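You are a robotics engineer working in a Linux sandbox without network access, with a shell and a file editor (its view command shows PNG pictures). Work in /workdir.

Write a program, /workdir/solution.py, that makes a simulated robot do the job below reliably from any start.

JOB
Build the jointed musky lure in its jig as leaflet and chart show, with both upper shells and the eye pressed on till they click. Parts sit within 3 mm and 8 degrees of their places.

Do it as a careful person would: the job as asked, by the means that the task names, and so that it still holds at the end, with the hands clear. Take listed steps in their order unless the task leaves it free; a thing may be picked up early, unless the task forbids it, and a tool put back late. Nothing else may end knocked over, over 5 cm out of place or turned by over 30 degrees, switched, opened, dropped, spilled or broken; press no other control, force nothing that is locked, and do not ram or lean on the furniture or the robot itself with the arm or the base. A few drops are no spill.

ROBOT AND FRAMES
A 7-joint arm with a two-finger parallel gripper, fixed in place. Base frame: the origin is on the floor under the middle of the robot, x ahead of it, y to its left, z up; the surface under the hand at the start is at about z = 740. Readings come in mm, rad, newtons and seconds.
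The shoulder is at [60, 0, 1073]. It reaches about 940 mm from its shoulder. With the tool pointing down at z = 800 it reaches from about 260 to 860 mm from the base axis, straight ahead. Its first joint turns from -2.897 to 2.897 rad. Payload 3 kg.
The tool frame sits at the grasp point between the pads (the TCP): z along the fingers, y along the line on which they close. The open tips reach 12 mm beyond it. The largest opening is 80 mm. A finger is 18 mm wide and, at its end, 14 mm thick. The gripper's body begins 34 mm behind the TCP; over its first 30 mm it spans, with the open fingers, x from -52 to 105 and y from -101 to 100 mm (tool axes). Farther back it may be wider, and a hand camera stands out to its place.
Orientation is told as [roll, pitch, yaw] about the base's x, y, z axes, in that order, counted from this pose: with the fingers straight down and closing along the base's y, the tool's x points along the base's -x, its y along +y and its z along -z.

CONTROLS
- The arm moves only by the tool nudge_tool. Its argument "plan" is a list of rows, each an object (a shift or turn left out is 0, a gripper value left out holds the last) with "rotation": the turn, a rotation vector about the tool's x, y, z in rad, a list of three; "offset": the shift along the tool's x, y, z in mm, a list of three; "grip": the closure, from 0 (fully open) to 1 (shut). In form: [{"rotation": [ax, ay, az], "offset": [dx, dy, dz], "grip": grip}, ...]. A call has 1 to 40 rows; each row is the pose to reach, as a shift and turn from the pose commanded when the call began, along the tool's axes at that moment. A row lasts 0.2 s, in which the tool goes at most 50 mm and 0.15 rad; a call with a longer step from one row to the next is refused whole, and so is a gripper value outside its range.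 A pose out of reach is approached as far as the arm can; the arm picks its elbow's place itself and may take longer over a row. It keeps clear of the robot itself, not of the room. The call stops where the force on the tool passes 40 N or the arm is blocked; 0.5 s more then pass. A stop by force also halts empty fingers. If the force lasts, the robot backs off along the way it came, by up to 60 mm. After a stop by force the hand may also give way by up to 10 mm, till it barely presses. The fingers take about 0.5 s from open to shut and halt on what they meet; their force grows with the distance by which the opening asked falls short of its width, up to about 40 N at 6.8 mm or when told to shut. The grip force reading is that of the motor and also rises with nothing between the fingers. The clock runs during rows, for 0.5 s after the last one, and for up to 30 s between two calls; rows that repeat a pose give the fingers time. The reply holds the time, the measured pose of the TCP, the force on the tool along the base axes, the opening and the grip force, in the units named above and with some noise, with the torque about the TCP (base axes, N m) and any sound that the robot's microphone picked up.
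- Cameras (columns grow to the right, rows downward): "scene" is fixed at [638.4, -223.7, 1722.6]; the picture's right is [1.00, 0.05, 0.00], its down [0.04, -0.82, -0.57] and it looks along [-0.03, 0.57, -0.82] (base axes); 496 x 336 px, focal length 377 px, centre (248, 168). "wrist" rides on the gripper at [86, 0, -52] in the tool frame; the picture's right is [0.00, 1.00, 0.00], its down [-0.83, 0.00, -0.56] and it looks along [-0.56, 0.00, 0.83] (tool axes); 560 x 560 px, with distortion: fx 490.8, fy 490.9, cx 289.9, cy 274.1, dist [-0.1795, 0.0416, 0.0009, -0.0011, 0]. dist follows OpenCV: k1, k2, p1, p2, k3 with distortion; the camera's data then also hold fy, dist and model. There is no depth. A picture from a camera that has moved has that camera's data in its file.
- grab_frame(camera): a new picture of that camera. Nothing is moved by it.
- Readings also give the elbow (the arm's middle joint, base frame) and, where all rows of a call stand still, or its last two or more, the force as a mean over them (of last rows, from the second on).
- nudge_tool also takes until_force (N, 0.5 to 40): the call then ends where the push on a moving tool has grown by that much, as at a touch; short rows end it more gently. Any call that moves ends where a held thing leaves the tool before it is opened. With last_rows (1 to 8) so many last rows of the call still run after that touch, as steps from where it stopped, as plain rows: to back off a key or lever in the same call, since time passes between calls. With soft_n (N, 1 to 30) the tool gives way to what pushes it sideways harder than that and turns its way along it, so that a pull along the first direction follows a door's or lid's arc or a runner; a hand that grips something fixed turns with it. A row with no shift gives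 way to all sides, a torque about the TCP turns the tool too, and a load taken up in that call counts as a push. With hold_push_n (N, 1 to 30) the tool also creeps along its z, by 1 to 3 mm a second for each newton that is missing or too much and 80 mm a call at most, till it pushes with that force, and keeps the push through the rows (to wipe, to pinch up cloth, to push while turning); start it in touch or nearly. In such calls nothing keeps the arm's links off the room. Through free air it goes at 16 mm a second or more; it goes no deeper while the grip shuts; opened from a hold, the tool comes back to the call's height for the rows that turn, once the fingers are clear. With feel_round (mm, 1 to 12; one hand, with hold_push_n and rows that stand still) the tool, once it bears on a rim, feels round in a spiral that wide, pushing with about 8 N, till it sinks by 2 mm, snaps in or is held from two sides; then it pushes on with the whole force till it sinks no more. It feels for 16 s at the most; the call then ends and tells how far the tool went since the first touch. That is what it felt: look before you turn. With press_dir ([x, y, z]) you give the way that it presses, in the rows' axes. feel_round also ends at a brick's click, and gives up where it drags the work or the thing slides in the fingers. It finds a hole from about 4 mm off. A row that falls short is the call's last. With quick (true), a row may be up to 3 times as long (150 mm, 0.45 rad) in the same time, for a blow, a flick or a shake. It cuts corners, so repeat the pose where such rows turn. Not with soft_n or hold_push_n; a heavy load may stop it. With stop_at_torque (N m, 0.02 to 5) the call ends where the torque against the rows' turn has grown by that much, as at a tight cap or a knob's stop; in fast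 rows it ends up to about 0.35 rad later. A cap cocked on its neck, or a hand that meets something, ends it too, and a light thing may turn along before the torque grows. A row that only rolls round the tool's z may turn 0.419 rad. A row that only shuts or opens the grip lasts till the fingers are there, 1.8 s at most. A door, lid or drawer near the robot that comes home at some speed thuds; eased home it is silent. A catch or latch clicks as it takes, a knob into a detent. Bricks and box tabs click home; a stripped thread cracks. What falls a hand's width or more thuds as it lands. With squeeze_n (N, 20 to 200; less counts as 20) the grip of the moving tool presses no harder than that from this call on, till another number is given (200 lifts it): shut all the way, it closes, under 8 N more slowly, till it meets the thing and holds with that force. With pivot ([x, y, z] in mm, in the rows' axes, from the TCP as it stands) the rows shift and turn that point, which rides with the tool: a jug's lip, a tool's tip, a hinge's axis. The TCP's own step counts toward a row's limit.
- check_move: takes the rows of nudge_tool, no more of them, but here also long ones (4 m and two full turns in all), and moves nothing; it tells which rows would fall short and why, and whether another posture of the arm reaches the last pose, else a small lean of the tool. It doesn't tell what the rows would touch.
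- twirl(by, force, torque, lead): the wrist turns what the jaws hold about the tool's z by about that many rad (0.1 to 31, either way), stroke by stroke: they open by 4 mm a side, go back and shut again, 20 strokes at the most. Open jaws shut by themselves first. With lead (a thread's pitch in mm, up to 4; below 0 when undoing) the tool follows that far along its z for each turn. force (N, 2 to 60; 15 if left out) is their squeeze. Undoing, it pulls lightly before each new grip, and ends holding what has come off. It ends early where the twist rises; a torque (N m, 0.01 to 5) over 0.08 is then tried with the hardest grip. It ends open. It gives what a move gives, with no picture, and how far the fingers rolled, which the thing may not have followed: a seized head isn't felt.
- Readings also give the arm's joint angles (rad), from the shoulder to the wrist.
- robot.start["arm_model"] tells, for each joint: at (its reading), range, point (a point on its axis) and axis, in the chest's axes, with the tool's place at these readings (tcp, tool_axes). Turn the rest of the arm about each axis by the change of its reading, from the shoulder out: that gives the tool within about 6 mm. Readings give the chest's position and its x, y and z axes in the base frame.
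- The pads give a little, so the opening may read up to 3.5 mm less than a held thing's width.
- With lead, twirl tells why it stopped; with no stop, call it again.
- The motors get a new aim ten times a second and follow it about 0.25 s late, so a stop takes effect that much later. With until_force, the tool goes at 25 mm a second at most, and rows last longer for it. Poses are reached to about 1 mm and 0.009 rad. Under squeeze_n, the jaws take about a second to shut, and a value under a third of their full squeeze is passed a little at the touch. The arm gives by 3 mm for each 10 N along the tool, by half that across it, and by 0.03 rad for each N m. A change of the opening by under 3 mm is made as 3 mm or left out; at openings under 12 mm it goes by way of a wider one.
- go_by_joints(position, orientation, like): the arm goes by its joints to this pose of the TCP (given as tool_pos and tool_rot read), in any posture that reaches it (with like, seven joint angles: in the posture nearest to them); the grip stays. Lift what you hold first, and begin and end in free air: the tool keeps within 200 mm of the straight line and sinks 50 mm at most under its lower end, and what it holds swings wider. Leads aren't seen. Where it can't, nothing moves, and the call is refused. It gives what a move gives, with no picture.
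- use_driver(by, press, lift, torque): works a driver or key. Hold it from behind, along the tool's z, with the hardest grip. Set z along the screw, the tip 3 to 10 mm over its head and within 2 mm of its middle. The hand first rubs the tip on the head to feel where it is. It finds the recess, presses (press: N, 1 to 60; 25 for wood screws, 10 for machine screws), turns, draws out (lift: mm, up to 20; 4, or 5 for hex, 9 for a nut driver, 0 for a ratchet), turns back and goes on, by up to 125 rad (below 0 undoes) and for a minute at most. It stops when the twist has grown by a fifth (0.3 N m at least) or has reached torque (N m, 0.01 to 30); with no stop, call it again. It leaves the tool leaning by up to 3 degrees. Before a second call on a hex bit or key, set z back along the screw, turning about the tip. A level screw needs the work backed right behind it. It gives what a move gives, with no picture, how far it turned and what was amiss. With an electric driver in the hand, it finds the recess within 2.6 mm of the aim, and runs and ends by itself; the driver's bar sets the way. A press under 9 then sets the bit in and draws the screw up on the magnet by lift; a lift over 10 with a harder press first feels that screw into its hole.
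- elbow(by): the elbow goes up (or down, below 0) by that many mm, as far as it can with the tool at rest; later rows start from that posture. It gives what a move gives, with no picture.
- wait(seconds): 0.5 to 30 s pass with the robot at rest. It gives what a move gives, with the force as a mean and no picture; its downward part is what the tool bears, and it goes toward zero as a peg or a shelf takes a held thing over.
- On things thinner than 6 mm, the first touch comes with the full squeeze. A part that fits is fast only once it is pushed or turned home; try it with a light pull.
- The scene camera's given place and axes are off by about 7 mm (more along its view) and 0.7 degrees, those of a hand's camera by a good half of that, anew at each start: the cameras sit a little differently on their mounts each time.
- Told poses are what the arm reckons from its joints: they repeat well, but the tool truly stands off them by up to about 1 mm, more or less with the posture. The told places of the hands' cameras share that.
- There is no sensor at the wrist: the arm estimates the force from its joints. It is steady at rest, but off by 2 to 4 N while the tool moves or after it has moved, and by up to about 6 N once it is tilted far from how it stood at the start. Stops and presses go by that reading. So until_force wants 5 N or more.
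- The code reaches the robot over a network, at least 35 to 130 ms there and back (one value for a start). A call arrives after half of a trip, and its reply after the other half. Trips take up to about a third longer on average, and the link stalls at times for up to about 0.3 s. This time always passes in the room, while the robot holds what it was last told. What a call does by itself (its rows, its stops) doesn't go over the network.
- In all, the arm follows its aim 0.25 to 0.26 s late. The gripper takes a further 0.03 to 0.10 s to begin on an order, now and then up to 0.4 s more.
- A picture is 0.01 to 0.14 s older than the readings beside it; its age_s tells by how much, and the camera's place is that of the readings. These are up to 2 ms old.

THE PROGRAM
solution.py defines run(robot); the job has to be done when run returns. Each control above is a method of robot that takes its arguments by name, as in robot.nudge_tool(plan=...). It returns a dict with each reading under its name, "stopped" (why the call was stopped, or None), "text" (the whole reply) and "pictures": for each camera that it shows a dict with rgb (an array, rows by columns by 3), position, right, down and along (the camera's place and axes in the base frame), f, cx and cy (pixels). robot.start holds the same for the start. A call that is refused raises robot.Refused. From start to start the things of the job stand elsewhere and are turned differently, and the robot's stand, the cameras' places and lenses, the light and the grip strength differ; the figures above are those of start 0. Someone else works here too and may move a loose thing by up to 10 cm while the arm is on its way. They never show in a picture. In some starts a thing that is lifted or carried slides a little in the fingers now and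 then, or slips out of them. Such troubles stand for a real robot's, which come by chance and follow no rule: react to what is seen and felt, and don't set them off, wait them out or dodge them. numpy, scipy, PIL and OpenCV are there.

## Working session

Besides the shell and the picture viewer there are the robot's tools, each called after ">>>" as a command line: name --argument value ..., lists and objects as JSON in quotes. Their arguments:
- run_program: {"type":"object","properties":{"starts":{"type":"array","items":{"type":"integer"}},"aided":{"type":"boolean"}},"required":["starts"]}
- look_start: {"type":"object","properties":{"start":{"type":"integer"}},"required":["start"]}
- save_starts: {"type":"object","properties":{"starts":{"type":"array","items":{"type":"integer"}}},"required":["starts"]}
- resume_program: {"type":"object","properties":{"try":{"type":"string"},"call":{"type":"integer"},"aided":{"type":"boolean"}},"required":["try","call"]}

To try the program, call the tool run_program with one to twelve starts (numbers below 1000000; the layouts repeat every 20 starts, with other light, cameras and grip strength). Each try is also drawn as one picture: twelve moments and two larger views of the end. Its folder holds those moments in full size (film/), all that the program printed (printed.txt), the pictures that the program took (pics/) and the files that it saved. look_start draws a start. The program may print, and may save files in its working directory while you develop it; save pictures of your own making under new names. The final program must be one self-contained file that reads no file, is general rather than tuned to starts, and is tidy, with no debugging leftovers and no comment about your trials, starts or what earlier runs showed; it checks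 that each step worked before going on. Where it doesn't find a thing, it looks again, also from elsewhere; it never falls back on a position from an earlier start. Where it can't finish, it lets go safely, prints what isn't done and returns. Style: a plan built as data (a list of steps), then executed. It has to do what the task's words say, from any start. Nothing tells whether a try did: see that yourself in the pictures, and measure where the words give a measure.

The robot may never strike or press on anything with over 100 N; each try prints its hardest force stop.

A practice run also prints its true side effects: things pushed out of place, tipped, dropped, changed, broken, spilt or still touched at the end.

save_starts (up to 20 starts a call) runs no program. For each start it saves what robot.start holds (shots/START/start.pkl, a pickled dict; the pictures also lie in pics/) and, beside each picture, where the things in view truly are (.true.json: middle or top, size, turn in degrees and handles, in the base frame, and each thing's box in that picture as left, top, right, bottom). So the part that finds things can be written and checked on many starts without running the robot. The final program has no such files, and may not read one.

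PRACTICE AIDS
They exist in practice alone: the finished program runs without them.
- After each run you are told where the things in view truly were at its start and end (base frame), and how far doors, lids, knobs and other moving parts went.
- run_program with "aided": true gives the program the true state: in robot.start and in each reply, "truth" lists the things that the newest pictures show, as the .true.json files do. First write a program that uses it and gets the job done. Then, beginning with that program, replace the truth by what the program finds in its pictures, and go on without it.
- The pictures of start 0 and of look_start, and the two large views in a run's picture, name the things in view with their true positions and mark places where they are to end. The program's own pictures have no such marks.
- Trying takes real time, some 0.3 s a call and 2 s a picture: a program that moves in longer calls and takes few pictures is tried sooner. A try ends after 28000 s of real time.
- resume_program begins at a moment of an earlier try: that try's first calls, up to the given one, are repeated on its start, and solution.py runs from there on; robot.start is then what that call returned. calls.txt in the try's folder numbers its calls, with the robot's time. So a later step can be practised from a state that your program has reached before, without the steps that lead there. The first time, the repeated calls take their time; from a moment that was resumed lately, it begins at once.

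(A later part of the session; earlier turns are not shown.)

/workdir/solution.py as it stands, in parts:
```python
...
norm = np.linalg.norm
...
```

View /workdir/dev/in_a.png

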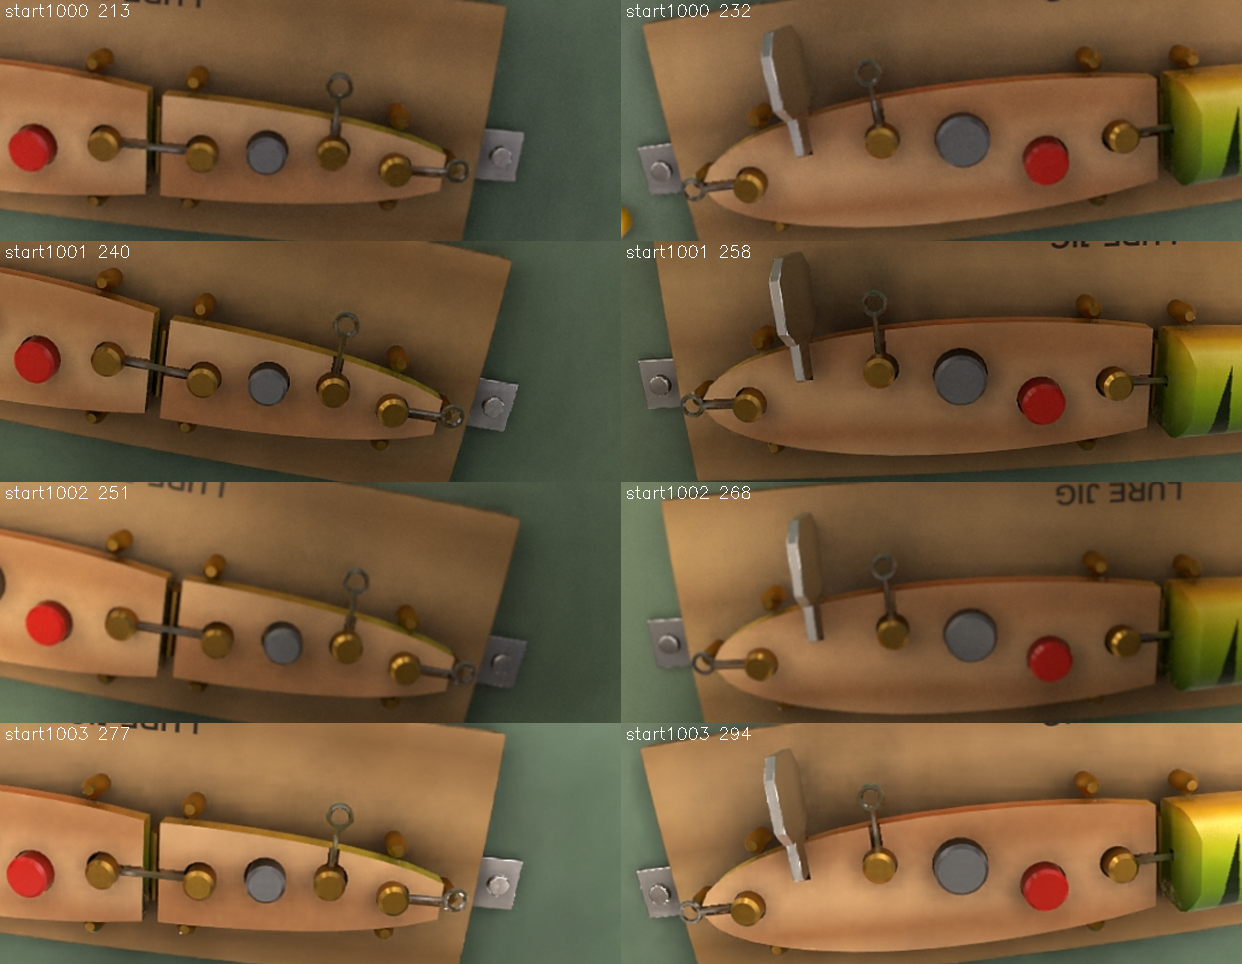

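View /workdir/dev/in_b.png

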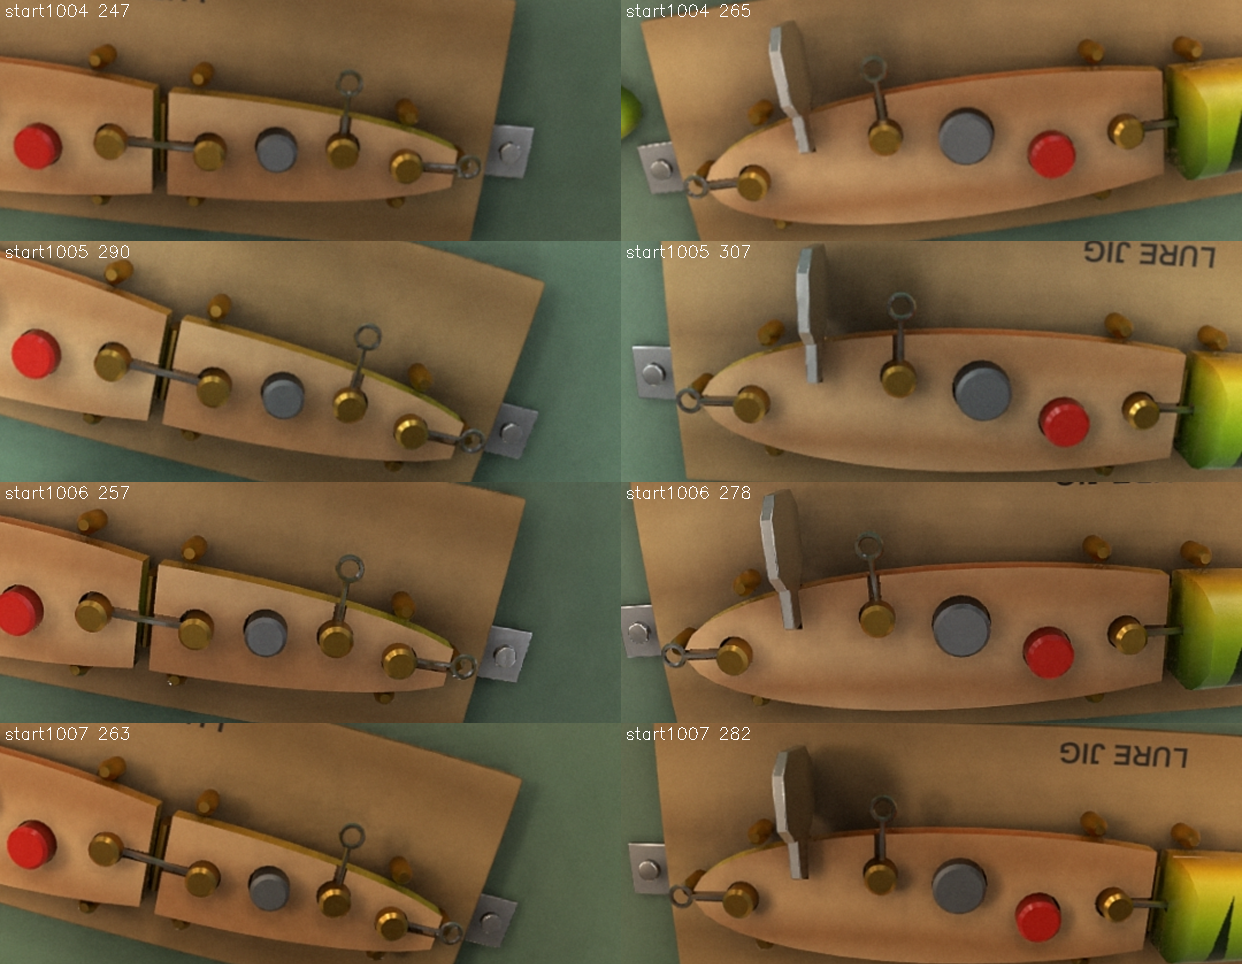

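>>> run_program --starts '[1008,1009,1010,1011,1012,1013,1014,1015,1016,1017,1018,1019]' --aided false

```text
start 1008: the program ran to its end; ended at 478 s after 289 calls; force stops 0; side effects: none; picture: runs/027_start1008/film.png
truly, at the start (base frame, mm): lower head shell middle [278.0, 808.0, 749.0], turned -43.0 degrees; lower tail shell middle [417.0, 713.0, 749.0], turned -41.0 degrees; wire hanger middle [261.0, 373.0, 748.0], turned 158.0 degrees; wire hanger middle [265.0, 513.0, 748.0], turned 37.0 degrees; wire hanger middle [293.0, 696.0, 748.0], turned 53.0 degrees; wire hanger middle [195.0, 490.0, 748.0], turned 62.0 degrees; joint link middle [684.0, 476.0, 748.0], turned 135.0 degrees; large ballast slug middle [510.0, 639.0, 748.0], turned 153.0 degrees; small ballast slug middle [552.0, 234.0, 748.0], turned 112.0 degrees; rattle chamber middle [750.0, 242.0, 748.0], turned 83.0 degrees; diving lip middle [712.0, 376.0, 763.0], turned -47.0 degrees; upper head shell middle [656.0, 97.0, 751.0], turned 94.0 degrees; upper tail shell middle [852.0, 151.0, 749.0], turned 172.0 degrees; glass eye middle [814.0, 370.0, 745.0], turned -62.0 degrees
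truly, at the end (base frame, mm): lower head shell middle [568.0, 387.0, 761.0], turned -45.0 degrees; lower tail shell middle [461.0, 494.0, 761.0], turned -44.0 degrees; wire hanger middle [426.0, 527.0, 769.0], turned 137.0 degrees; wire hanger middle [441.0, 489.0, 769.0], turned -137.0 degrees; wire hanger middle [563.0, 360.0, 769.0], turned -135.0 degrees; wire hanger middle [626.0, 327.0, 769.0], turned -46.0 degrees; joint link middle [502.0, 453.0, 769.0], turned 133.0 degrees; diving lip middle [576.0, 330.0, 770.0], turned -45.0 degrees; upper head shell middle [568.0, 387.0, 781.0], turned -45.0 degrees; upper tail shell middle [461.0, 494.0, 779.0], turned -44.0 degrees; glass eye middle [604.0, 350.0, 793.0], turned -47.0 degrees; slotted block middle [708.0, 372.0, 747.0], turned -47.0 degrees; leaflet middle [588.0, 802.0, 873.0], turned -44.0 degrees; lure chart middle [910.0, 497.0, 873.0], turned -42.0 degrees
Trying again: the lower tail shell is not where it was.
The lure is built.

start 1009: the program ran to its end; ended at 394 s after 252 calls; force stops 0; side effects: none; picture: runs/027_start1009/film.png
truly, at the start (base frame, mm): lower head shell middle [206.0, 690.0, 749.0], turned -53.0 degrees; lower tail shell middle [98.0, 568.0, 749.0], turned 71.0 degrees; wire hanger middle [196.0, 802.0, 748.0], turned 134.0 degrees; wire hanger middle [401.0, 678.0, 748.0], turned -135.0 degrees; wire hanger middle [307.0, 749.0, 748.0], turned 90.0 degrees; joint link middle [356.0, 405.0, 748.0], turned 41.0 degrees; large ballast slug middle [569.0, 568.0, 748.0], turned -88.0 degrees; small ballast slug middle [752.0, 390.0, 748.0], turned -120.0 degrees; rattle chamber middle [551.0, 492.0, 748.0], turned -166.0 degrees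; diving lip middle [644.0, 422.0, 763.0], turned -13.0 degrees; upper head shell middle [511.0, 145.0, 751.0], turned 109.0 degrees; upper tail shell middle [773.0, 158.0, 749.0], turned 20.0 degrees; glass eye middle [712.0, 376.0, 745.0], turned 179.0 degrees; slotted block middle [643.0, 418.0, 747.0], turned -13.0 degrees
truly, at the end (base frame, mm): lower head shell middle [497.0, 459.0, 761.0], turned -45.0 degrees; lower tail shell middle [390.0, 565.0, 761.0], turned -45.0 degrees; wire hanger middle [370.0, 561.0, 769.0], turned -135.0 degrees; wire hanger middle [355.0, 598.0, 769.0], turned 136.0 degrees; wire hanger middle [556.0, 401.0, 769.0], turned -45.0 degrees; wire hanger middle [492.0, 431.0, 769.0], turned -135.0 degrees; joint link middle [431.0, 525.0, 769.0], turned -47.0 degrees; diving lip middle [506.0, 402.0, 770.0], turned -43.0 degrees; upper head shell middle [497.0, 459.0, 781.0], turned -45.0 degrees; upper tail shell middle [390.0, 565.0, 779.0], turned -44.0 degrees; glass eye middle [534.0, 422.0, 793.0], turned -164.0 degrees; slotted block middle [643.0, 418.0, 747.0], turned -13.0 degrees; leaflet middle [539.0, 886.0, 873.0], turned -33.0 degrees; lure chart middle [860.0, 562.0, 873.0], turned -46.0 degrees
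Trying again: the lower tail shell is not where it was.
The lure is built.

start 1010: the program ran to its end; ended at 528 s after 318 calls; force stops 0; side effects: none; picture: runs/027_start1010/film.png
truly, at the start (base frame, mm): lower head shell middle [292.0, 605.0, 749.0], turned -45.0 degrees; lower tail shell middle [308.0, 783.0, 749.0], turned -111.0 degrees; wire hanger middle [456.0, 265.0, 748.0], turned 61.0 degrees; wire hanger middle [215.0, 709.0, 748.0], turned 123.0 degrees; wire hanger middle [474.0, 661.0, 748.0], turned -32.0 degrees; wire hanger middle [283.0, 518.0, 748.0], turned -107.0 degrees; joint link middle [485.0, 582.0, 748.0], turned -167.0 degrees; large ballast slug middle [672.0, 466.0, 748.0], turned 130.0 degrees; small ballast slug middle [770.0, 327.0, 748.0], turned 83.0 degrees; rattle chamber middle [517.0, 240.0, 748.0], turned -10.0 degrees; diving lip middle [766.0, 423.0, 763.0], turned -23.0 degrees; upper head shell middle [855.0, 213.0, 751.0], turned 141.0 degrees; upper tail shell middle [650.0, 143.0, 749.0], turned 69.0 degrees; glass eye middle [786.0, 128.0, 745.0], turned 162.0 degrees
truly, at the end (base frame, mm): lower head shell middle [603.0, 351.0, 761.0], turned -45.0 degrees; lower tail shell middle [497.0, 458.0, 761.0], turned -45.0 degrees; wire hanger middle [662.0, 293.0, 769.0], turned -45.0 degrees; wire hanger middle [478.0, 453.0, 769.0], turned -135.0 degrees; wire hanger middle [598.0, 324.0, 769.0], turned -135.0 degrees; wire hanger middle [463.0, 491.0, 769.0], turned 136.0 degrees; joint link middle [538.0, 418.0, 769.0], turned 134.0 degrees; diving lip middle [613.0, 295.0, 770.0], turned -43.0 degrees; upper head shell middle [603.0, 351.0, 781.0], turned -45.0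 degrees; upper tail shell middle [497.0, 458.0, 779.0], turned -45.0 degrees; glass eye middle [640.0, 314.0, 793.0], turned 178.0 degrees; slotted block middle [764.0, 418.0, 747.0], turned -23.0 degrees; lure chart middle [944.0, 465.0, 873.0], turned -44.0 degrees; leaflet middle [606.0, 798.0, 873.0], turned -44.0 degrees
Trying again: the wire hanger does not sit in its place.
The lure is built.

start 1011: the program ran to its end; ended at 423 s after 269 calls; force stops 0; side effects: none; picture: runs/027_start1011/film.png
truly, at the start (base frame, mm): lower head shell middle [282.0, 710.0, 749.0], turned 166.0 degrees; lower tail shell middle [199.0, 424.0, 749.0], turned -110.0 degrees; wire hanger middle [418.0, 259.0, 748.0], turned -119.0 degrees; wire hanger middle [588.0, 463.0, 748.0], turned 85.0 degrees; wire hanger middle [346.0, 366.0, 748.0], turned -165.0 degrees; wire hanger middle [355.0, 441.0, 748.0], turned -178.0 degrees; joint link middle [500.0, 597.0, 748.0], turned 123.0 degrees; large ballast slug middle [532.0, 247.0, 748.0], turned -28.0 degrees; small ballast slug middle [724.0, 472.0, 748.0], turned 112.0 degrees; rattle chamber middle [571.0, 534.0, 748.0], turned 176.0 degrees; diving lip middle [664.0, 445.0, 763.0], turned -30.0 degrees; upper head shell middle [805.0, 271.0, 751.0], turned -35.0 degrees; upper tail shell middle [638.0, 59.0, 749.0], turned 5.0 degrees; glass eye middle [875.0, 163.0, 745.0], turned -164.0 degrees; slotted block middle [661.0, 441.0, 747.0], turned -30.0 degrees
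truly, at the end (base frame, mm): lower head shell middle [568.0, 387.0, 761.0], turned -45.0 degrees; lower tail shell middle [461.0, 493.0, 761.0], turned -44.0 degrees; wire hanger middle [564.0, 359.0, 769.0], turned -132.0 degrees; wire hanger middle [627.0, 329.0, 769.0], turned -43.0 degrees; wire hanger middle [426.0, 526.0, 769.0], turned 137.0 degrees; wire hanger middle [442.0, 489.0, 769.0], turned -133.0 degrees; joint link middle [502.0, 453.0, 769.0], turned 134.0 degrees; diving lip middle [577.0, 331.0, 770.0], turned -46.0 degrees; upper head shell middle [568.0, 387.0, 781.0], turned -45.0 degrees; upper tail shell middle [461.0, 493.0, 779.0], turned -44.0 degrees; glass eye middle [605.0, 350.0, 793.0], turned -149.0 degrees; slotted block middle [661.0, 441.0, 747.0], turned -30.0 degrees; leaflet middle [595.0, 777.0, 873.0], turned -52.0 degrees; lure chart middle [936.0, 476.0, 873.0], turned -46.0 degrees
Trying again: the part has slipped from the fingers.
The lure is built.

start 1012: the program ran to its end; ended at 494 s after 295 calls; force stops 0; side effects: none; picture: runs/027_start1012/film.png
truly, at the start (base frame, mm): lower head shell middle [242.0, 570.0, 749.0], turned 45.0 degrees; lower tail shell middle [381.0, 623.0, 749.0], turned -47.0 degrees; wire hanger middle [308.0, 719.0, 748.0], turned 91.0 degrees; joint link middle [516.0, 609.0, 748.0], turned 154.0 degrees; large ballast slug middle [421.0, 379.0, 748.0], turned 123.0 degrees; rattle chamber middle [616.0, 472.0, 748.0], turned 118.0 degrees; diving lip middle [754.0, 322.0, 763.0], turned -68.0 degrees; upper head shell middle [805.0, 100.0, 751.0], turned 178.0 degrees; upper tail shell middle [577.0, 228.0, 749.0], turned 131.0 degrees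; glass eye middle [744.0, 200.0, 745.0], turned -147.0 degrees
truly, at the end (base frame, mm): lower head shell middle [603.0, 352.0, 761.0], turned -45.0 degrees; lower tail shell middle [497.0, 458.0, 761.0], turned -45.0 degrees; wire hanger middle [477.0, 454.0, 769.0], turned -134.0 degrees; wire hanger middle [462.0, 491.0, 769.0], turned 136.0 degrees; wire hanger middle [598.0, 324.0, 769.0], turned -135.0 degrees; wire hanger middle [662.0, 295.0, 769.0], turned -44.0 degrees; joint link middle [538.0, 418.0, 769.0], turned 136.0 degrees; diving lip middle [613.0, 297.0, 770.0], turned -46.0 degrees; upper head shell middle [603.0, 352.0, 781.0], turned -45.0 degrees; upper tail shell middle [497.0, 458.0, 779.0], turned -45.0 degrees; glass eye middle [640.0, 316.0, 793.0], turned -128.0 degrees; slotted block middle [750.0, 320.0, 747.0], turned -68.0 degrees; lure chart middle [922.0, 448.0, 873.0], turned -45.0 degrees; leaflet middle [600.0, 805.0, 873.0], turned -52.0 degrees
Trying again: the part has slipped from the fingers.
Trying again: the upper head shell has slid in the fingers.
The lure is built.

start 1013: the program ran to its end; ended at 484 s after 293 calls; force stops 1, the hardest at 44 N; side effects: none; picture: runs/027_start1013/film.png
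truly, at the start (base frame, mm): lower head shell middle [392.0, 248.0, 749.0], turned -168.0 degrees; lower tail shell middle [344.0, 684.0, 749.0], turned 140.0 degrees; wire hanger middle [394.0, 568.0, 748.0], turned 99.0 degrees; wire hanger middle [561.0, 528.0, 748.0], turned 2.0 degrees; wire hanger middle [420.0, 744.0, 748.0], turned -96.0 degrees; wire hanger middle [304.0, 780.0, 748.0], turned -57.0 degrees; joint link middle [561.0, 599.0, 748.0], turned 135.0 degrees; large ballast slug middle [694.0, 215.0, 748.0], turned 74.0 degrees; small ballast slug middle [842.0, 60.0, 748.0], turned 30.0 degrees; rattle chamber middle [570.0, 267.0, 748.0], turned 127.0 degrees; diving lip middle [745.0, 427.0, 763.0], turned -8.0 degrees; upper head shell middle [661.0, 57.0, 751.0], turned 141.0 degrees; upper tail shell middle [751.0, 129.0, 749.0], turned 43.0 degrees; glass eye middle [582.0, 209.0, 745.0], turned -134.0 degrees
truly, at the end (base frame, mm): lower head shell middle [604.0, 351.0, 761.0], turned -45.0 degrees; lower tail shell middle [497.0, 458.0, 761.0], turned -45.0 degrees; wire hanger middle [478.0, 452.0, 769.0], turned -133.0 degrees; wire hanger middle [463.0, 491.0, 769.0], turned 136.0 degrees; wire hanger middle [662.0, 293.0, 769.0], turned -45.0 degrees; wire hanger middle [599.0, 324.0, 769.0], turned -133.0 degrees; joint link middle [538.0, 418.0, 769.0], turned 134.0 degrees; diving lip middle [614.0, 295.0, 770.0], turned -44.0 degrees; upper head shell middle [604.0, 351.0, 781.0], turned -45.0 degrees; upper tail shell middle [497.0, 458.0, 779.0], turned -45.0 degrees; glass eye middle [640.0, 315.0, 793.0], turned -119.0 degrees; slotted block middle [744.0, 422.0, 747.0], turned -7.0 degrees; leaflet middle [596.0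, 780.0, 873.0], turned -43.0 degrees; lure chart middle [970.0, 445.0, 873.0], turned -37.0 degrees
Trying again: the wire hanger has slid in the fingers.
The lure is built.

start 1014: the program ran to its end; ended at 487 s after 303 calls; force stops 0; side effects: none; picture: runs/027_start1014/film.png
truly, at the start (base frame, mm): lower head shell middle [268.0, 620.0, 749.0], turned -44.0 degrees; lower tail shell middle [331.0, 807.0, 749.0], turned -90.0 degrees; wire hanger middle [260.0, 453.0, 748.0], turned -72.0 degrees; joint link middle [365.0, 311.0, 748.0], turned 29.0 degrees; large ballast slug middle [444.0, 255.0, 748.0], turned -152.0 degrees; small ballast slug middle [710.0, 229.0, 748.0], turned 81.0 degrees; rattle chamber middle [661.0, 165.0, 748.0], turned -142.0 degrees; diving lip middle [658.0, 441.0, 763.0], turned -29.0 degrees; upper head shell middle [507.0, 148.0, 751.0], turned 162.0 degrees; upper tail shell middle [843.0, 147.0, 749.0], turned -81.0 degrees; glass eye middle [671.0, 27.0, 745.0], turned 138.0 degrees; slotted block middle [655.0, 436.0, 747.0], turned -29.0 degrees
truly, at the end (base frame, mm): lower head shell middle [568.0, 388.0, 761.0], turned -45.0 degrees; lower tail shell middle [461.0, 494.0, 761.0], turned -45.0 degrees; wire hanger middle [426.0, 527.0, 769.0], turned 136.0 degrees; wire hanger middle [562.0, 361.0, 769.0], turned -136.0 degrees; wire hanger middle [627.0, 331.0, 769.0], turned -43.0 degrees; wire hanger middle [441.0, 490.0, 769.0], turned -134.0 degrees; joint link middle [502.0, 453.0, 769.0], turned -45.0 degrees; diving lip middle [577.0, 333.0, 770.0], turned -45.0 degrees; upper head shell middle [568.0, 388.0, 781.0], turned -45.0 degrees; upper tail shell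 middle [461.0, 494.0, 779.0], turned -45.0 degrees; glass eye middle [605.0, 351.0, 793.0], turned 169.0 degrees; slotted block middle [655.0, 436.0, 747.0], turned -29.0 degrees; lure chart middle [902.0, 491.0, 873.0], turned -41.0 degrees; leaflet middle [583.0, 837.0, 873.0], turned -52.0 degrees
Trying again: the part has slipped from the fingers.
Trying again: the wire hanger has slid in the fingers.
The lure is built.

start 1015: the program ran to its end; ended at 469 s after 297 calls; force stops 0; side effects: none; picture: runs/027_start1015/film.png
truly, at the start (base frame, mm): lower head shell middle [353.0, 372.0, 749.0], turned -23.0 degrees; lower tail shell middle [249.0, 699.0, 749.0], turned 30.0 degrees; wire hanger middle [618.0, 481.0, 748.0], turned -83.0 degrees; wire hanger middle [328.0, 618.0, 748.0], turned 171.0 degrees; wire hanger middle [224.0, 519.0, 748.0], turned -67.0 degrees; joint link middle [489.0, 649.0, 748.0], turned 47.0 degrees; large ballast slug middle [512.0, 233.0, 748.0], turned 75.0 degrees; small ballast slug middle [710.0, 352.0, 748.0], turned -139.0 degrees; rattle chamber middle [486.0, 313.0, 748.0], turned 126.0 degrees; diving lip middle [679.0, 442.0, 763.0], turned -71.0 degrees; upper head shell middle [592.0, 118.0, 751.0], turned -135.0 degrees; upper tail shell middle [776.0, 183.0, 749.0], turned 35.0 degrees; glass eye middle [713.0, 248.0, 745.0], turned -175.0 degrees
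truly, at the end (base frame, mm): lower head shell middle [568.0, 387.0, 761.0], turned -45.0 degrees; lower tail shell middle [462.0, 494.0, 761.0], turned -45.0 degrees; wire hanger middle [563.0, 359.0, 769.0], turned -136.0 degrees; wire hanger middle [442.0, 490.0, 769.0], turned -137.0 degrees; wire hanger middle [428.0, 528.0, 769.0], turned 135.0 degrees; wire hanger middle [628.0, 329.0, 769.0], turned -44.0 degrees; joint link middle [502.0, 454.0, 769.0], turned -44.0 degrees; diving lip middle [577.0, 331.0, 770.0], turned -45.0 degrees; upper head shell middle [568.0, 387.0, 781.0], turned -45.0 degrees; upper tail shell middle [462.0, 494.0, 779.0], turned -46.0 degrees; glass eye middle [605.0, 351.0, 793.0], turned -145.0 degrees; slotted block middle [674.0, 441.0, 747.0], turned -71.0 degrees; leaflet middle [618.0, 825.0, 873.0], turned -34.0 degrees; lure chart middle [938.0, 459.0, 873.0], turned -56.0 degrees
Trying again: the part has slipped from the fingers.
Trying again: the part has slipped from the fingers.
The lure is built.

start 1016: the program ran to its end; ended at 495 s after 306 calls; force stops 0; side effects: none; picture: runs/027_start1016/film.png
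truly, at the start (base frame, mm): lower head shell middle [243.0, 474.0, 749.0], turned -19.0 degrees; lower tail shell middle [244.0, 745.0, 749.0], turned -126.0 degrees; wire hanger middle [635.0, 572.0, 748.0], turned -148.0 degrees; wire hanger middle [544.0, 532.0, 748.0], turned -115.0 degrees; joint link middle [586.0, 477.0, 748.0], turned 144.0 degrees; large ballast slug middle [638.0, 498.0, 748.0], turned 116.0 degrees; small ballast slug middle [930.0, 153.0, 748.0], turned -10.0 degrees; rattle chamber middle [724.0, 223.0, 748.0], turned -6.0 degrees; diving lip middle [682.0, 430.0, 763.0], turned -63.0 degrees; upper head shell middle [629.0, 132.0, 751.0], turned 179.0 degrees; upper tail shell middle [826.0, 184.0, 749.0], turned 12.0 degrees; glass eye middle [752.0, -13.0, 745.0], turned 159.0 degrees; slotted block middle [678.0, 427.0, 747.0], turned -63.0 degrees
truly, at the end (base frame, mm): lower head shell middle [603.0, 352.0, 761.0], turned -45.0 degrees; lower tail shell middle [496.0, 458.0, 761.0], turned -45.0 degrees; wire hanger middle [598.0, 325.0, 769.0], turned -135.0 degrees; wire hanger middle [662.0, 295.0, 769.0], turned -43.0 degrees; wire hanger middle [476.0, 453.0, 769.0], turned -133.0 degrees; wire hanger middle [462.0, 491.0, 769.0], turned 137.0 degrees; joint link middle [538.0, 418.0, 769.0], turned 135.0 degrees; diving lip middle [612.0, 296.0, 770.0], turned -45.0 degrees; upper head shell middle [603.0, 352.0, 781.0], turned -44.0 degrees; upper tail shell middle [496.0, 458.0, 779.0], turned -45.0 degrees; glass eye middle [640.0, 316.0, 793.0], turned -170.0 degrees; slotted block middle [678.0, 427.0, 747.0], turned -63.0 degrees; leaflet middle [626.0, 802.0, 873.0], turned -48.0 degrees
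Trying again: the large slug is not in the fingers.
Trying again: there was no room to take the large slug.
The lure is built.

start 1017: the program ran to its end; ended at 470 s after 272 calls; force stops 0; side effects: none; picture: runs/027_start1017/film.png
truly, at the start (base frame, mm): lower head shell middle [314.0, 569.0, 749.0], turned -45.0 degrees; lower tail shell middle [453.0, 613.0, 749.0], turned -74.0 degrees; wire hanger middle [541.0, 650.0, 748.0], turned -12.0 degrees; wire hanger middle [268.0, 787.0, 748.0], turned 134.0 degrees; wire hanger middle [205.0, 469.0, 748.0], turned -59.0 degrees; wire hanger middle [389.0, 711.0, 748.0], turned 116.0 degrees; joint link middle [311.0, 340.0, 748.0], turned 92.0 degrees; large ballast slug middle [421.0, 316.0, 748.0], turned -122.0 degrees; small ballast slug middle [522.0, 276.0, 748.0], turned -4.0 degrees; rattle chamber middle [605.0, 526.0, 748.0], turned 123.0 degrees; diving lip middle [749.0, 359.0, 763.0], turned -26.0 degrees; upper head shell middle [754.0, -32.0, 751.0], turned 131.0 degrees; upper tail shell middle [936.0, 125.0, 749.0], turned 118.0 degrees; glass eye middle [464.0, 231.0, 745.0], turned 143.0 degrees
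truly, at the end (base frame, mm): lower head shell middle [603.0, 352.0, 761.0], turned -45.0 degrees; lower tail shell middle [496.0, 459.0, 761.0], turned -44.0 degrees; wire hanger middle [661.0, 295.0, 769.0], turned -48.0 degrees; wire hanger middle [475.0, 454.0, 769.0], turned -135.0 degrees; wire hanger middle [461.0, 492.0, 769.0], turned 137.0 degrees; wire hanger middle [598.0, 325.0, 769.0], turned -134.0 degrees; joint link middle [536.0, 418.0, 769.0], turned -47.0 degrees; diving lip middle [612.0, 296.0, 770.0], turned -44.0 degrees; upper head shell middle [603.0, 352.0, 781.0], turned -44.0 degrees; upper tail shell middle [496.0, 459.0, 779.0], turned -44.0 degrees; glass eye middle [640.0, 316.0, 793.0], turned 144.0 degrees; slotted block middle [748.0, 354.0, 747.0], turned -27.0 degrees; leaflet middle [654.0, 757.0, 873.0], turned -37.0 degrees; lure chart middle [963.0, 372.0, 873.0], turned -49.0 degrees
Trying again: there was no room to take the upper tail shell.
The lure is built.

start 1018: the program ran to its end; ended at 471 s after 295 calls; force stops 0; side effects: none; picture: runs/027_start1018/film.png
truly, at the start (base frame, mm): lower head shell middle [112.0, 501.0, 749.0], turned -105.0 degrees; lower tail shell middle [314.0, 692.0, 749.0], turned 121.0 degrees; wire hanger middle [567.0, 464.0, 748.0], turned 131.0 degrees; wire hanger middle [257.0, 806.0, 748.0], turned -48.0 degrees; wire hanger middle [218.0, 746.0, 748.0], turned 36.0 degrees; wire hanger middle [449.0, 664.0, 748.0], turned -43.0 degrees; joint link middle [394.0, 391.0, 748.0], turned -123.0 degrees; large ballast slug middle [490.0, 323.0, 748.0], turned 60.0 degrees; small ballast slug middle [557.0, 291.0, 748.0], turned 44.0 degrees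; rattle chamber middle [592.0, 500.0, 748.0], turned -67.0 degrees; diving lip middle [661.0, 457.0, 763.0], turned -54.0 degrees; upper head shell middle [694.0, 209.0, 751.0], turned -43.0 degrees; upper tail shell middle [737.0, 317.0, 749.0], turned -86.0 degrees; glass eye middle [611.0, 117.0, 745.0], turned -160.0 degrees
truly, at the end (base frame, mm): lower head shell middle [532.0, 423.0, 761.0], turned -45.0 degrees; lower tail shell middle [426.0, 529.0, 761.0], turned -46.0 degrees; wire hanger middle [528.0, 395.0, 769.0], turned -133.0 degrees; wire hanger middle [591.0, 365.0, 769.0], turned -46.0 degrees; wire hanger middle [392.0, 563.0, 769.0], turned 135.0 degrees; wire hanger middle [405.0, 525.0, 769.0], turned -136.0 degrees; joint link middle [466.0, 489.0, 769.0], turned 135.0 degrees; diving lip middle [543.0, 367.0, 770.0], turned -42.0 degrees; upper head shell middle [532.0, 423.0, 781.0], turned -45.0 degrees; upper tail shell middle [426.0, 529.0, 779.0], turned -46.0 degrees; glass eye middle [569.0, 387.0, 793.0], turned -145.0 degrees; slotted block middle [657.0, 455.0, 747.0], turned -54.0 degrees; leaflet middle [502.0, 872.0, 873.0], turned -44.0 degrees
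Trying again: the part has slipped from the fingers.
The lure is built.

start 1019: the program ran to its end; ended at 458 s after 288 calls; force stops 0; side effects: none; picture: runs/027_start1019/film.png
truly, at the start (base frame, mm): lower head shell middle [197.0, 537.0, 749.0], turned 47.0 degrees; lower tail shell middle [362.0, 721.0, 749.0], turned 43.0 degrees; wire hanger middle [199.0, 689.0, 748.0], turned 153.0 degrees; wire hanger middle [464.0, 575.0, 748.0], turned -10.0 degrees; joint link middle [380.0, 426.0, 748.0], turned -111.0 degrees; large ballast slug middle [837.0, 109.0, 748.0], turned 12.0 degrees; small ballast slug middle [735.0, 271.0, 748.0], turned 11.0 degrees; rattle chamber middle [502.0, 661.0, 748.0], turned -3.0 degrees; diving lip middle [650.0, 452.0, 763.0], turned -53.0 degrees; upper head shell middle [576.0, 177.0, 751.0], turned 144.0 degrees; upper tail shell middle [776.0, 359.0, 749.0], turned 128.0 degrees; glass eye middle [710.0, 411.0, 745.0], turned 133.0 degrees
truly, at the end (base frame, mm): lower head shell middle [533.0, 423.0, 761.0], turned -45.0 degrees; lower tail shell middle [426.0, 529.0, 761.0], turned -45.0 degrees; wire hanger middle [528.0, 396.0, 769.0], turned -135.0 degrees; wire hanger middle [591.0, 365.0, 769.0], turned -44.0 degrees; wire hanger middle [392.0, 562.0, 769.0], turned 136.0 degrees; wire hanger middle [407.0, 524.0, 769.0], turned -135.0 degrees; joint link middle [467.0, 489.0, 769.0], turned 135.0 degrees; diving lip middle [542.0, 366.0, 770.0], turned -45.0 degrees; upper head shell middle [533.0, 423.0, 781.0], turned -45.0 degrees; upper tail shell middle [426.0, 529.0, 779.0], turned -45.0 degrees; glass eye middle [570.0, 386.0, 793.0], turned 119.0 degrees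; slotted block middle [646.0, 449.0, 747.0], turned -53.0 degrees; leaflet middle [550.0, 866.0, 873.0], turned -41.0 degrees; lure chart middle [902.0, 519.0, 873.0], turned -30.0 degrees
The lure is built.
```

```bash
cd /workdir; python3 dev/inside.py dev/in_a.png 027_start10{08,09,10,11}; python3 dev/inside.py dev/in_b.png 027_start10{12,13,14,15}; python3 dev/inside.py dev/in_c.png 027_start10{16,17,18,19}
```

```text
027_start1008 [('255', [453.0, 485.0]), ('272', [558.0, 381.0])]
027_start1009 [('229', [384.0, 553.0]), ('248', [490.0, 446.0])]
027_start1010 [('183', [595.0, 324.0]), ('271', [488.0, 448.0]), ('288', [594.0, 344.0]), ('304', [594.0, 343.0])]
027_start1011 [('235', [453.0, 486.0]), ('253', [557.0, 380.0])]
027_start1012 [('251', [489.0, 449.0]), ('269', [594.0, 344.0]), ('288', [594.0, 346.0])]
027_start1013 [('254', [488.0, 448.0]), ('281', [593.0, 343.0])]
027_start1014 [('264', [453.0, 485.0]), ('278', [452.0, 484.0]), ('298', [557.0, 381.0])]
027_start1015 [('259', [454.0, 483.0]), ('282', [453.0, 485.0]), ('299', [559.0, 379.0])]
027_start1016 [('286', [486.0, 449.0]), ('308', [591.0, 346.0])]
027_start1017 [('216', [485.0, 449.0]), ('236', [485.0, 447.0]), ('250', [486.0, 451.0]), ('270', [591.0, 344.0])]
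027_start1018 [('273', [419.0, 518.0]), ('290', [526.0, 415.0])]
027_start1019 [('253', [419.0, 519.0]), ('267', [420.0, 518.0]), ('286', [524.0, 414.0])]
```

View /workdir/dev/in_a.png

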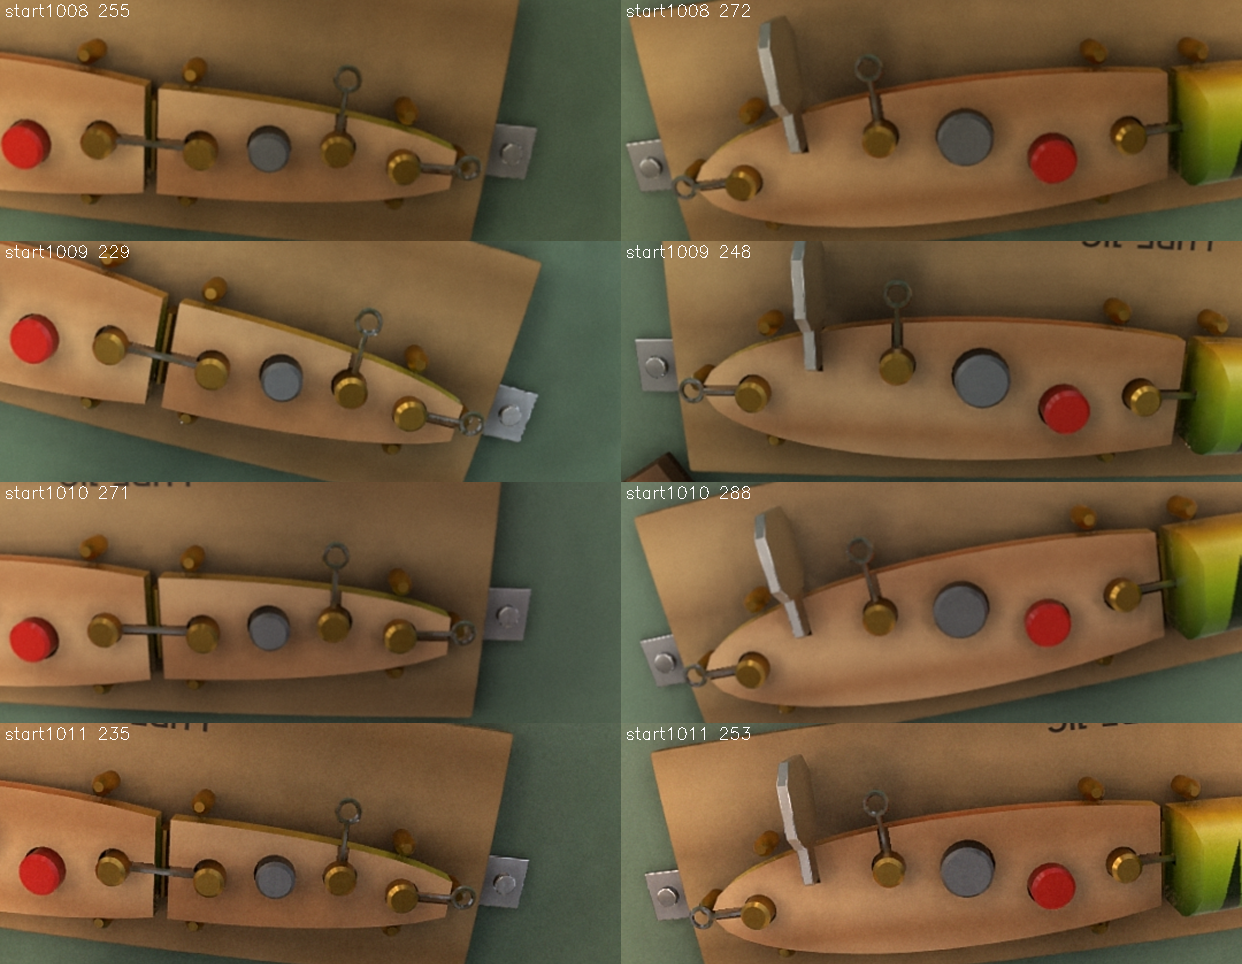

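View /workdir/dev/in_b.png

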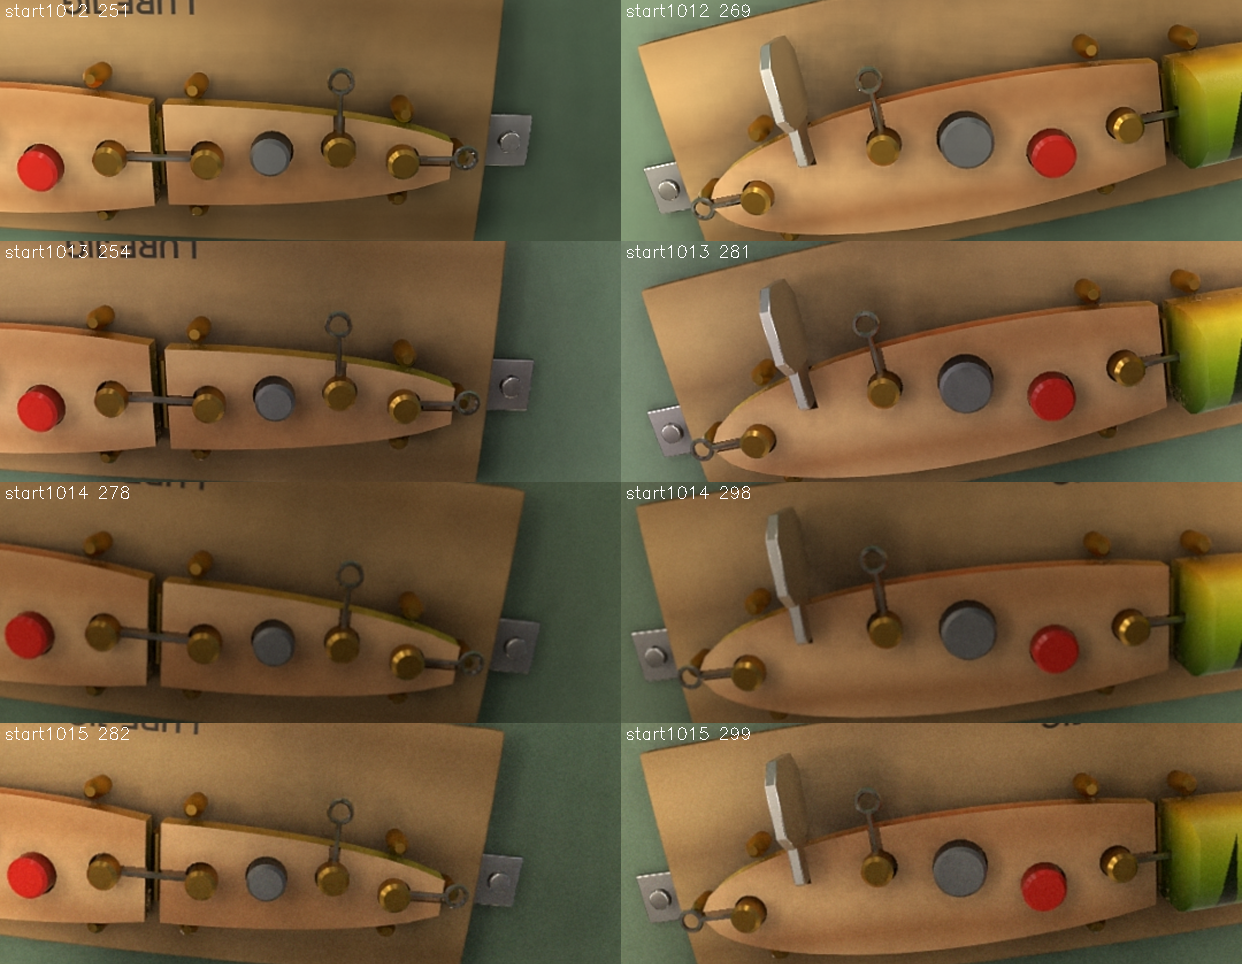

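View /workdir/dev/in_c.png

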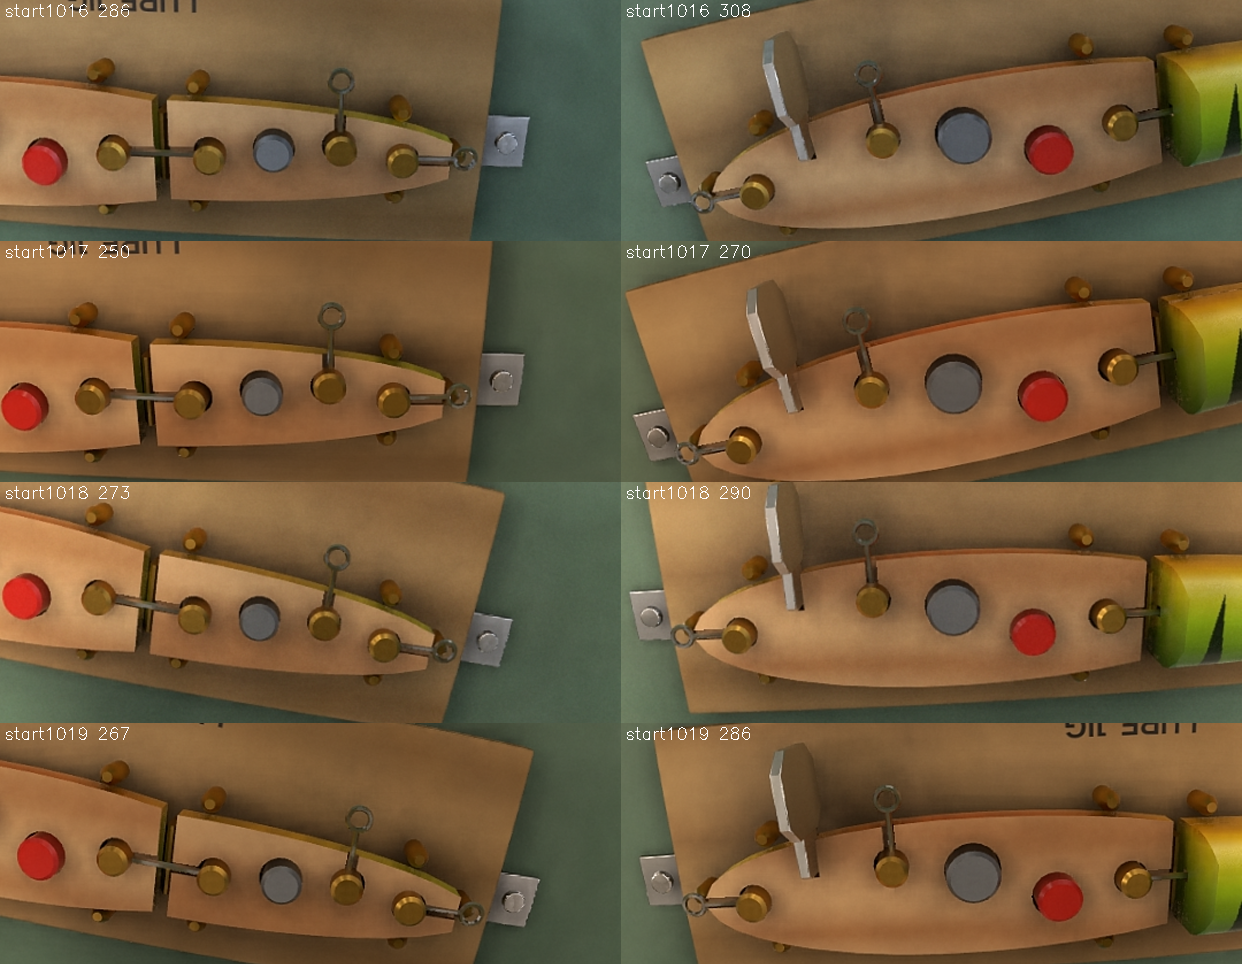

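```bash
cd /workdir; python3 - <<'EOF'
import glob,cv2,numpy as np
fs=sorted(glob.glob('runs/027_start1010/pics/*_wrist.png'))
fs=[f for f in fs if 160<=int(f.split('/')[-1][:3])<=232]
print(len(fs),[f.split('/')[-1][:3] for f in fs])
t=[]
for f in fs[:24]:
    im=cv2.resize(cv2.imread(f),(280,280),interpolation=cv2.INTER_AREA); cv2.putText(im,f.split('/')[-1][:3],(4,16),0,0.55,(255,255,255),1); t.append(im)
while len(t)%6: t.append(0*t[0])
cv2.imwrite('dev/m1010.png',np.vstack([np.hstack(t[i:i+6]) for i in range(0,len(t),6)]))
EOF
python3 - <<'EOF'
import numpy as np
# head, tail, hangers(tail, tail belly, head belly, nose), link, lip, eye : true ends as reported
E={
1000:[(568,387),(461,493),(426,526,136),(442,488,-134),(564,359,-131),(627,329,-44),(502,453,-43),(578,331,-45),(605,350)],
1001:[(533,422),(426,529),(391,562,136),(406,525,-135),(529,394,-135),(591,364,-46),(467,489,-46),(542,366,-45),(570,386)],
1002:[(533,423),(425,529),(390,561,137),(405,524,-132),(528,395,-131),(590,364,-46),(467,489,-44),(542,366,-45),(569,386)],
1003:[(568,387),(461,494),(426,527,137),(441,490,-137),(563,360,-135),(626,329,-45),(502,454,134),(577,331,-45),(605,351)],
1004:[(568,387),(461,494),(426,527,136),(442,489,-135),(563,359,-134),(627,329,-45),(502,453,134),(577,331,-45),(605,350)],
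1005:[(497,458),(391,564),(356,597,136),(370,560,-135),(492,432,-135),(555,401,-44),(432,524,136),(506,402,-45),(534,422)],
1006:[(532,423),(425,530),(390,564,136),(405,526,-135),(528,395,-133),(591,365,-47),(466,489,134),(542,368,-44),(570,387)],
1007:[(498,458),(390,565),(355,598,136),(371,560,-134),(492,431,-136),(556,400,-45),(431,524,-46),(507,402,-45),(535,421)],
1008:[(568,387),(461,494),(426,527,137),(441,489,-137),(563,360,-135),(626,327,-46),(502,453,133),(576,330,-45),(604,350)],
1009:[(497,459),(390,565),(355,598,136),(370,561,-135),(492,431,-135),(556,401,-45),(431,525,-47),(506,402,-43),(534,422)],
1010:[(603,351),(497,458),(463,491,136),(478,453,-135),(598,324,-135),(662,293,-45),(538,418,134),(613,295,-43),(640,314)],
1011:[(568,387),(461,493),(426,526,137),(442,489,-133),(564,359,-132),(627,329,-43),(502,453,134),(577,331,-46),(605,350)],
1012:[(603,352),(497,458),(462,491,136),(477,454,-134),(598,324,-135),(662,295,-44),(538,418,136),(613,297,-46),(640,316)],
1013:[(604,351),(497,458),(463,491,136),(478,452,-133),(599,324,-133),(662,293,-45),(538,418,134),(614,295,-44),(640,315)],
1014:[(568,388),(461,494),(426,527,136),(441,490,-134),(562,361,-136),(627,331,-43),(502,453,-45),(577,333,-45),(605,351)],
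1015:[(568,387),(462,494),(428,528,135),(442,490,-137),(563,359,-136),(628,329,-44),(502,454,-44),(577,331,-45),(605,351)],
1016:[(603,352),(496,458),(462,491,137),(476,453,-133),(598,325,-135),(662,295,-43),(538,418,135),(612,296,-45),(640,316)],
1017:[(603,352),(496,459),(461,492,137),(475,454,-135),(598,325,-134),(661,295,-48),(536,418,-47),(612,296,-44),(640,316)],
1018:[(532,423),(426,529),(392,563,135),(405,525,-136),(528,395,-133),(591,365,-46),(466,489,135),(543,367,-42),(569,387)],
1019:[(533,423),(426,529),(392,562,136),(407,524,-135),(528,396,-135),(591,365,-44),(467,489,135),(542,366,-45),(570,386)]}
c=2**-.5
def loc(p,h): d=np.array(p[:2])-h; return np.array([(d[0]-d[1])*c,(d[0]+d[1])*c])
R=[]
for s,e in E.items():
    h=np.array(e[0],float); k=round((h[0]-532.6)/35.36); h0=np.array([532.6+35.36*k,422.6-35.36*k])
    R.append([loc(p,h0) for p in e])
R=np.array(R); med=np.median(R,0)
names='head tail hT hTb hHb hN link lip eye'.split()
for i,n in enumerate(names): print(n,med[i].round(1),'max dev',np.linalg.norm(R[:,i]-med[i],axis=1).max().round(1))
nom=[135,-135,-135,-45,-45,-45]
print('max turn',max(abs((e[2+i][2]-nom[i]+90)%180-90) for e in E.values() for i in range(6)))
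EOF
grep -n "LIP_SEAT =\|EYE_SEAT =\|_POCKETS =" solution.py
```

```text
20 ['161', '166', '169', '175', '180', '183', '186', '188', '190', '193', '195', '198', '209', '211', '213', '215', '218', '220', '224', '227']
head [ 0.1 -0.1] max dev 1.2
tail [-1.508e+02 -1.000e-01] max dev 1.3
hT [-198.7   -1.6] max dev 2.2
hTb [-161.7  -17.1] max dev 2.4
hHb [ 16.  -22.8] max dev 1.7
hN [82.1  0.6] max dev 2.6
link [-93.2   0.6] max dev 1.8
lip [ 46.2 -33.4] max dev 2.0
eye [51.8  0.6] max dev 1.7
max turn 4
190:HEAD_POCKETS = [(-74, 0, 6.5), (-45, 5, 9), (-14, -7, 10.5), (16, -11, 6.5), (70, 0, 6.5)]
191:TAIL_POCKETS = [(-36, 0, 6.5), (-11, -5, 6.5), (14, -3, 8), (39, 0, 6.5)]
193:LIP_SEAT = level(46.5, -32.8)
194:EYE_SEAT = (52.0, 0.0, 18.2)
```

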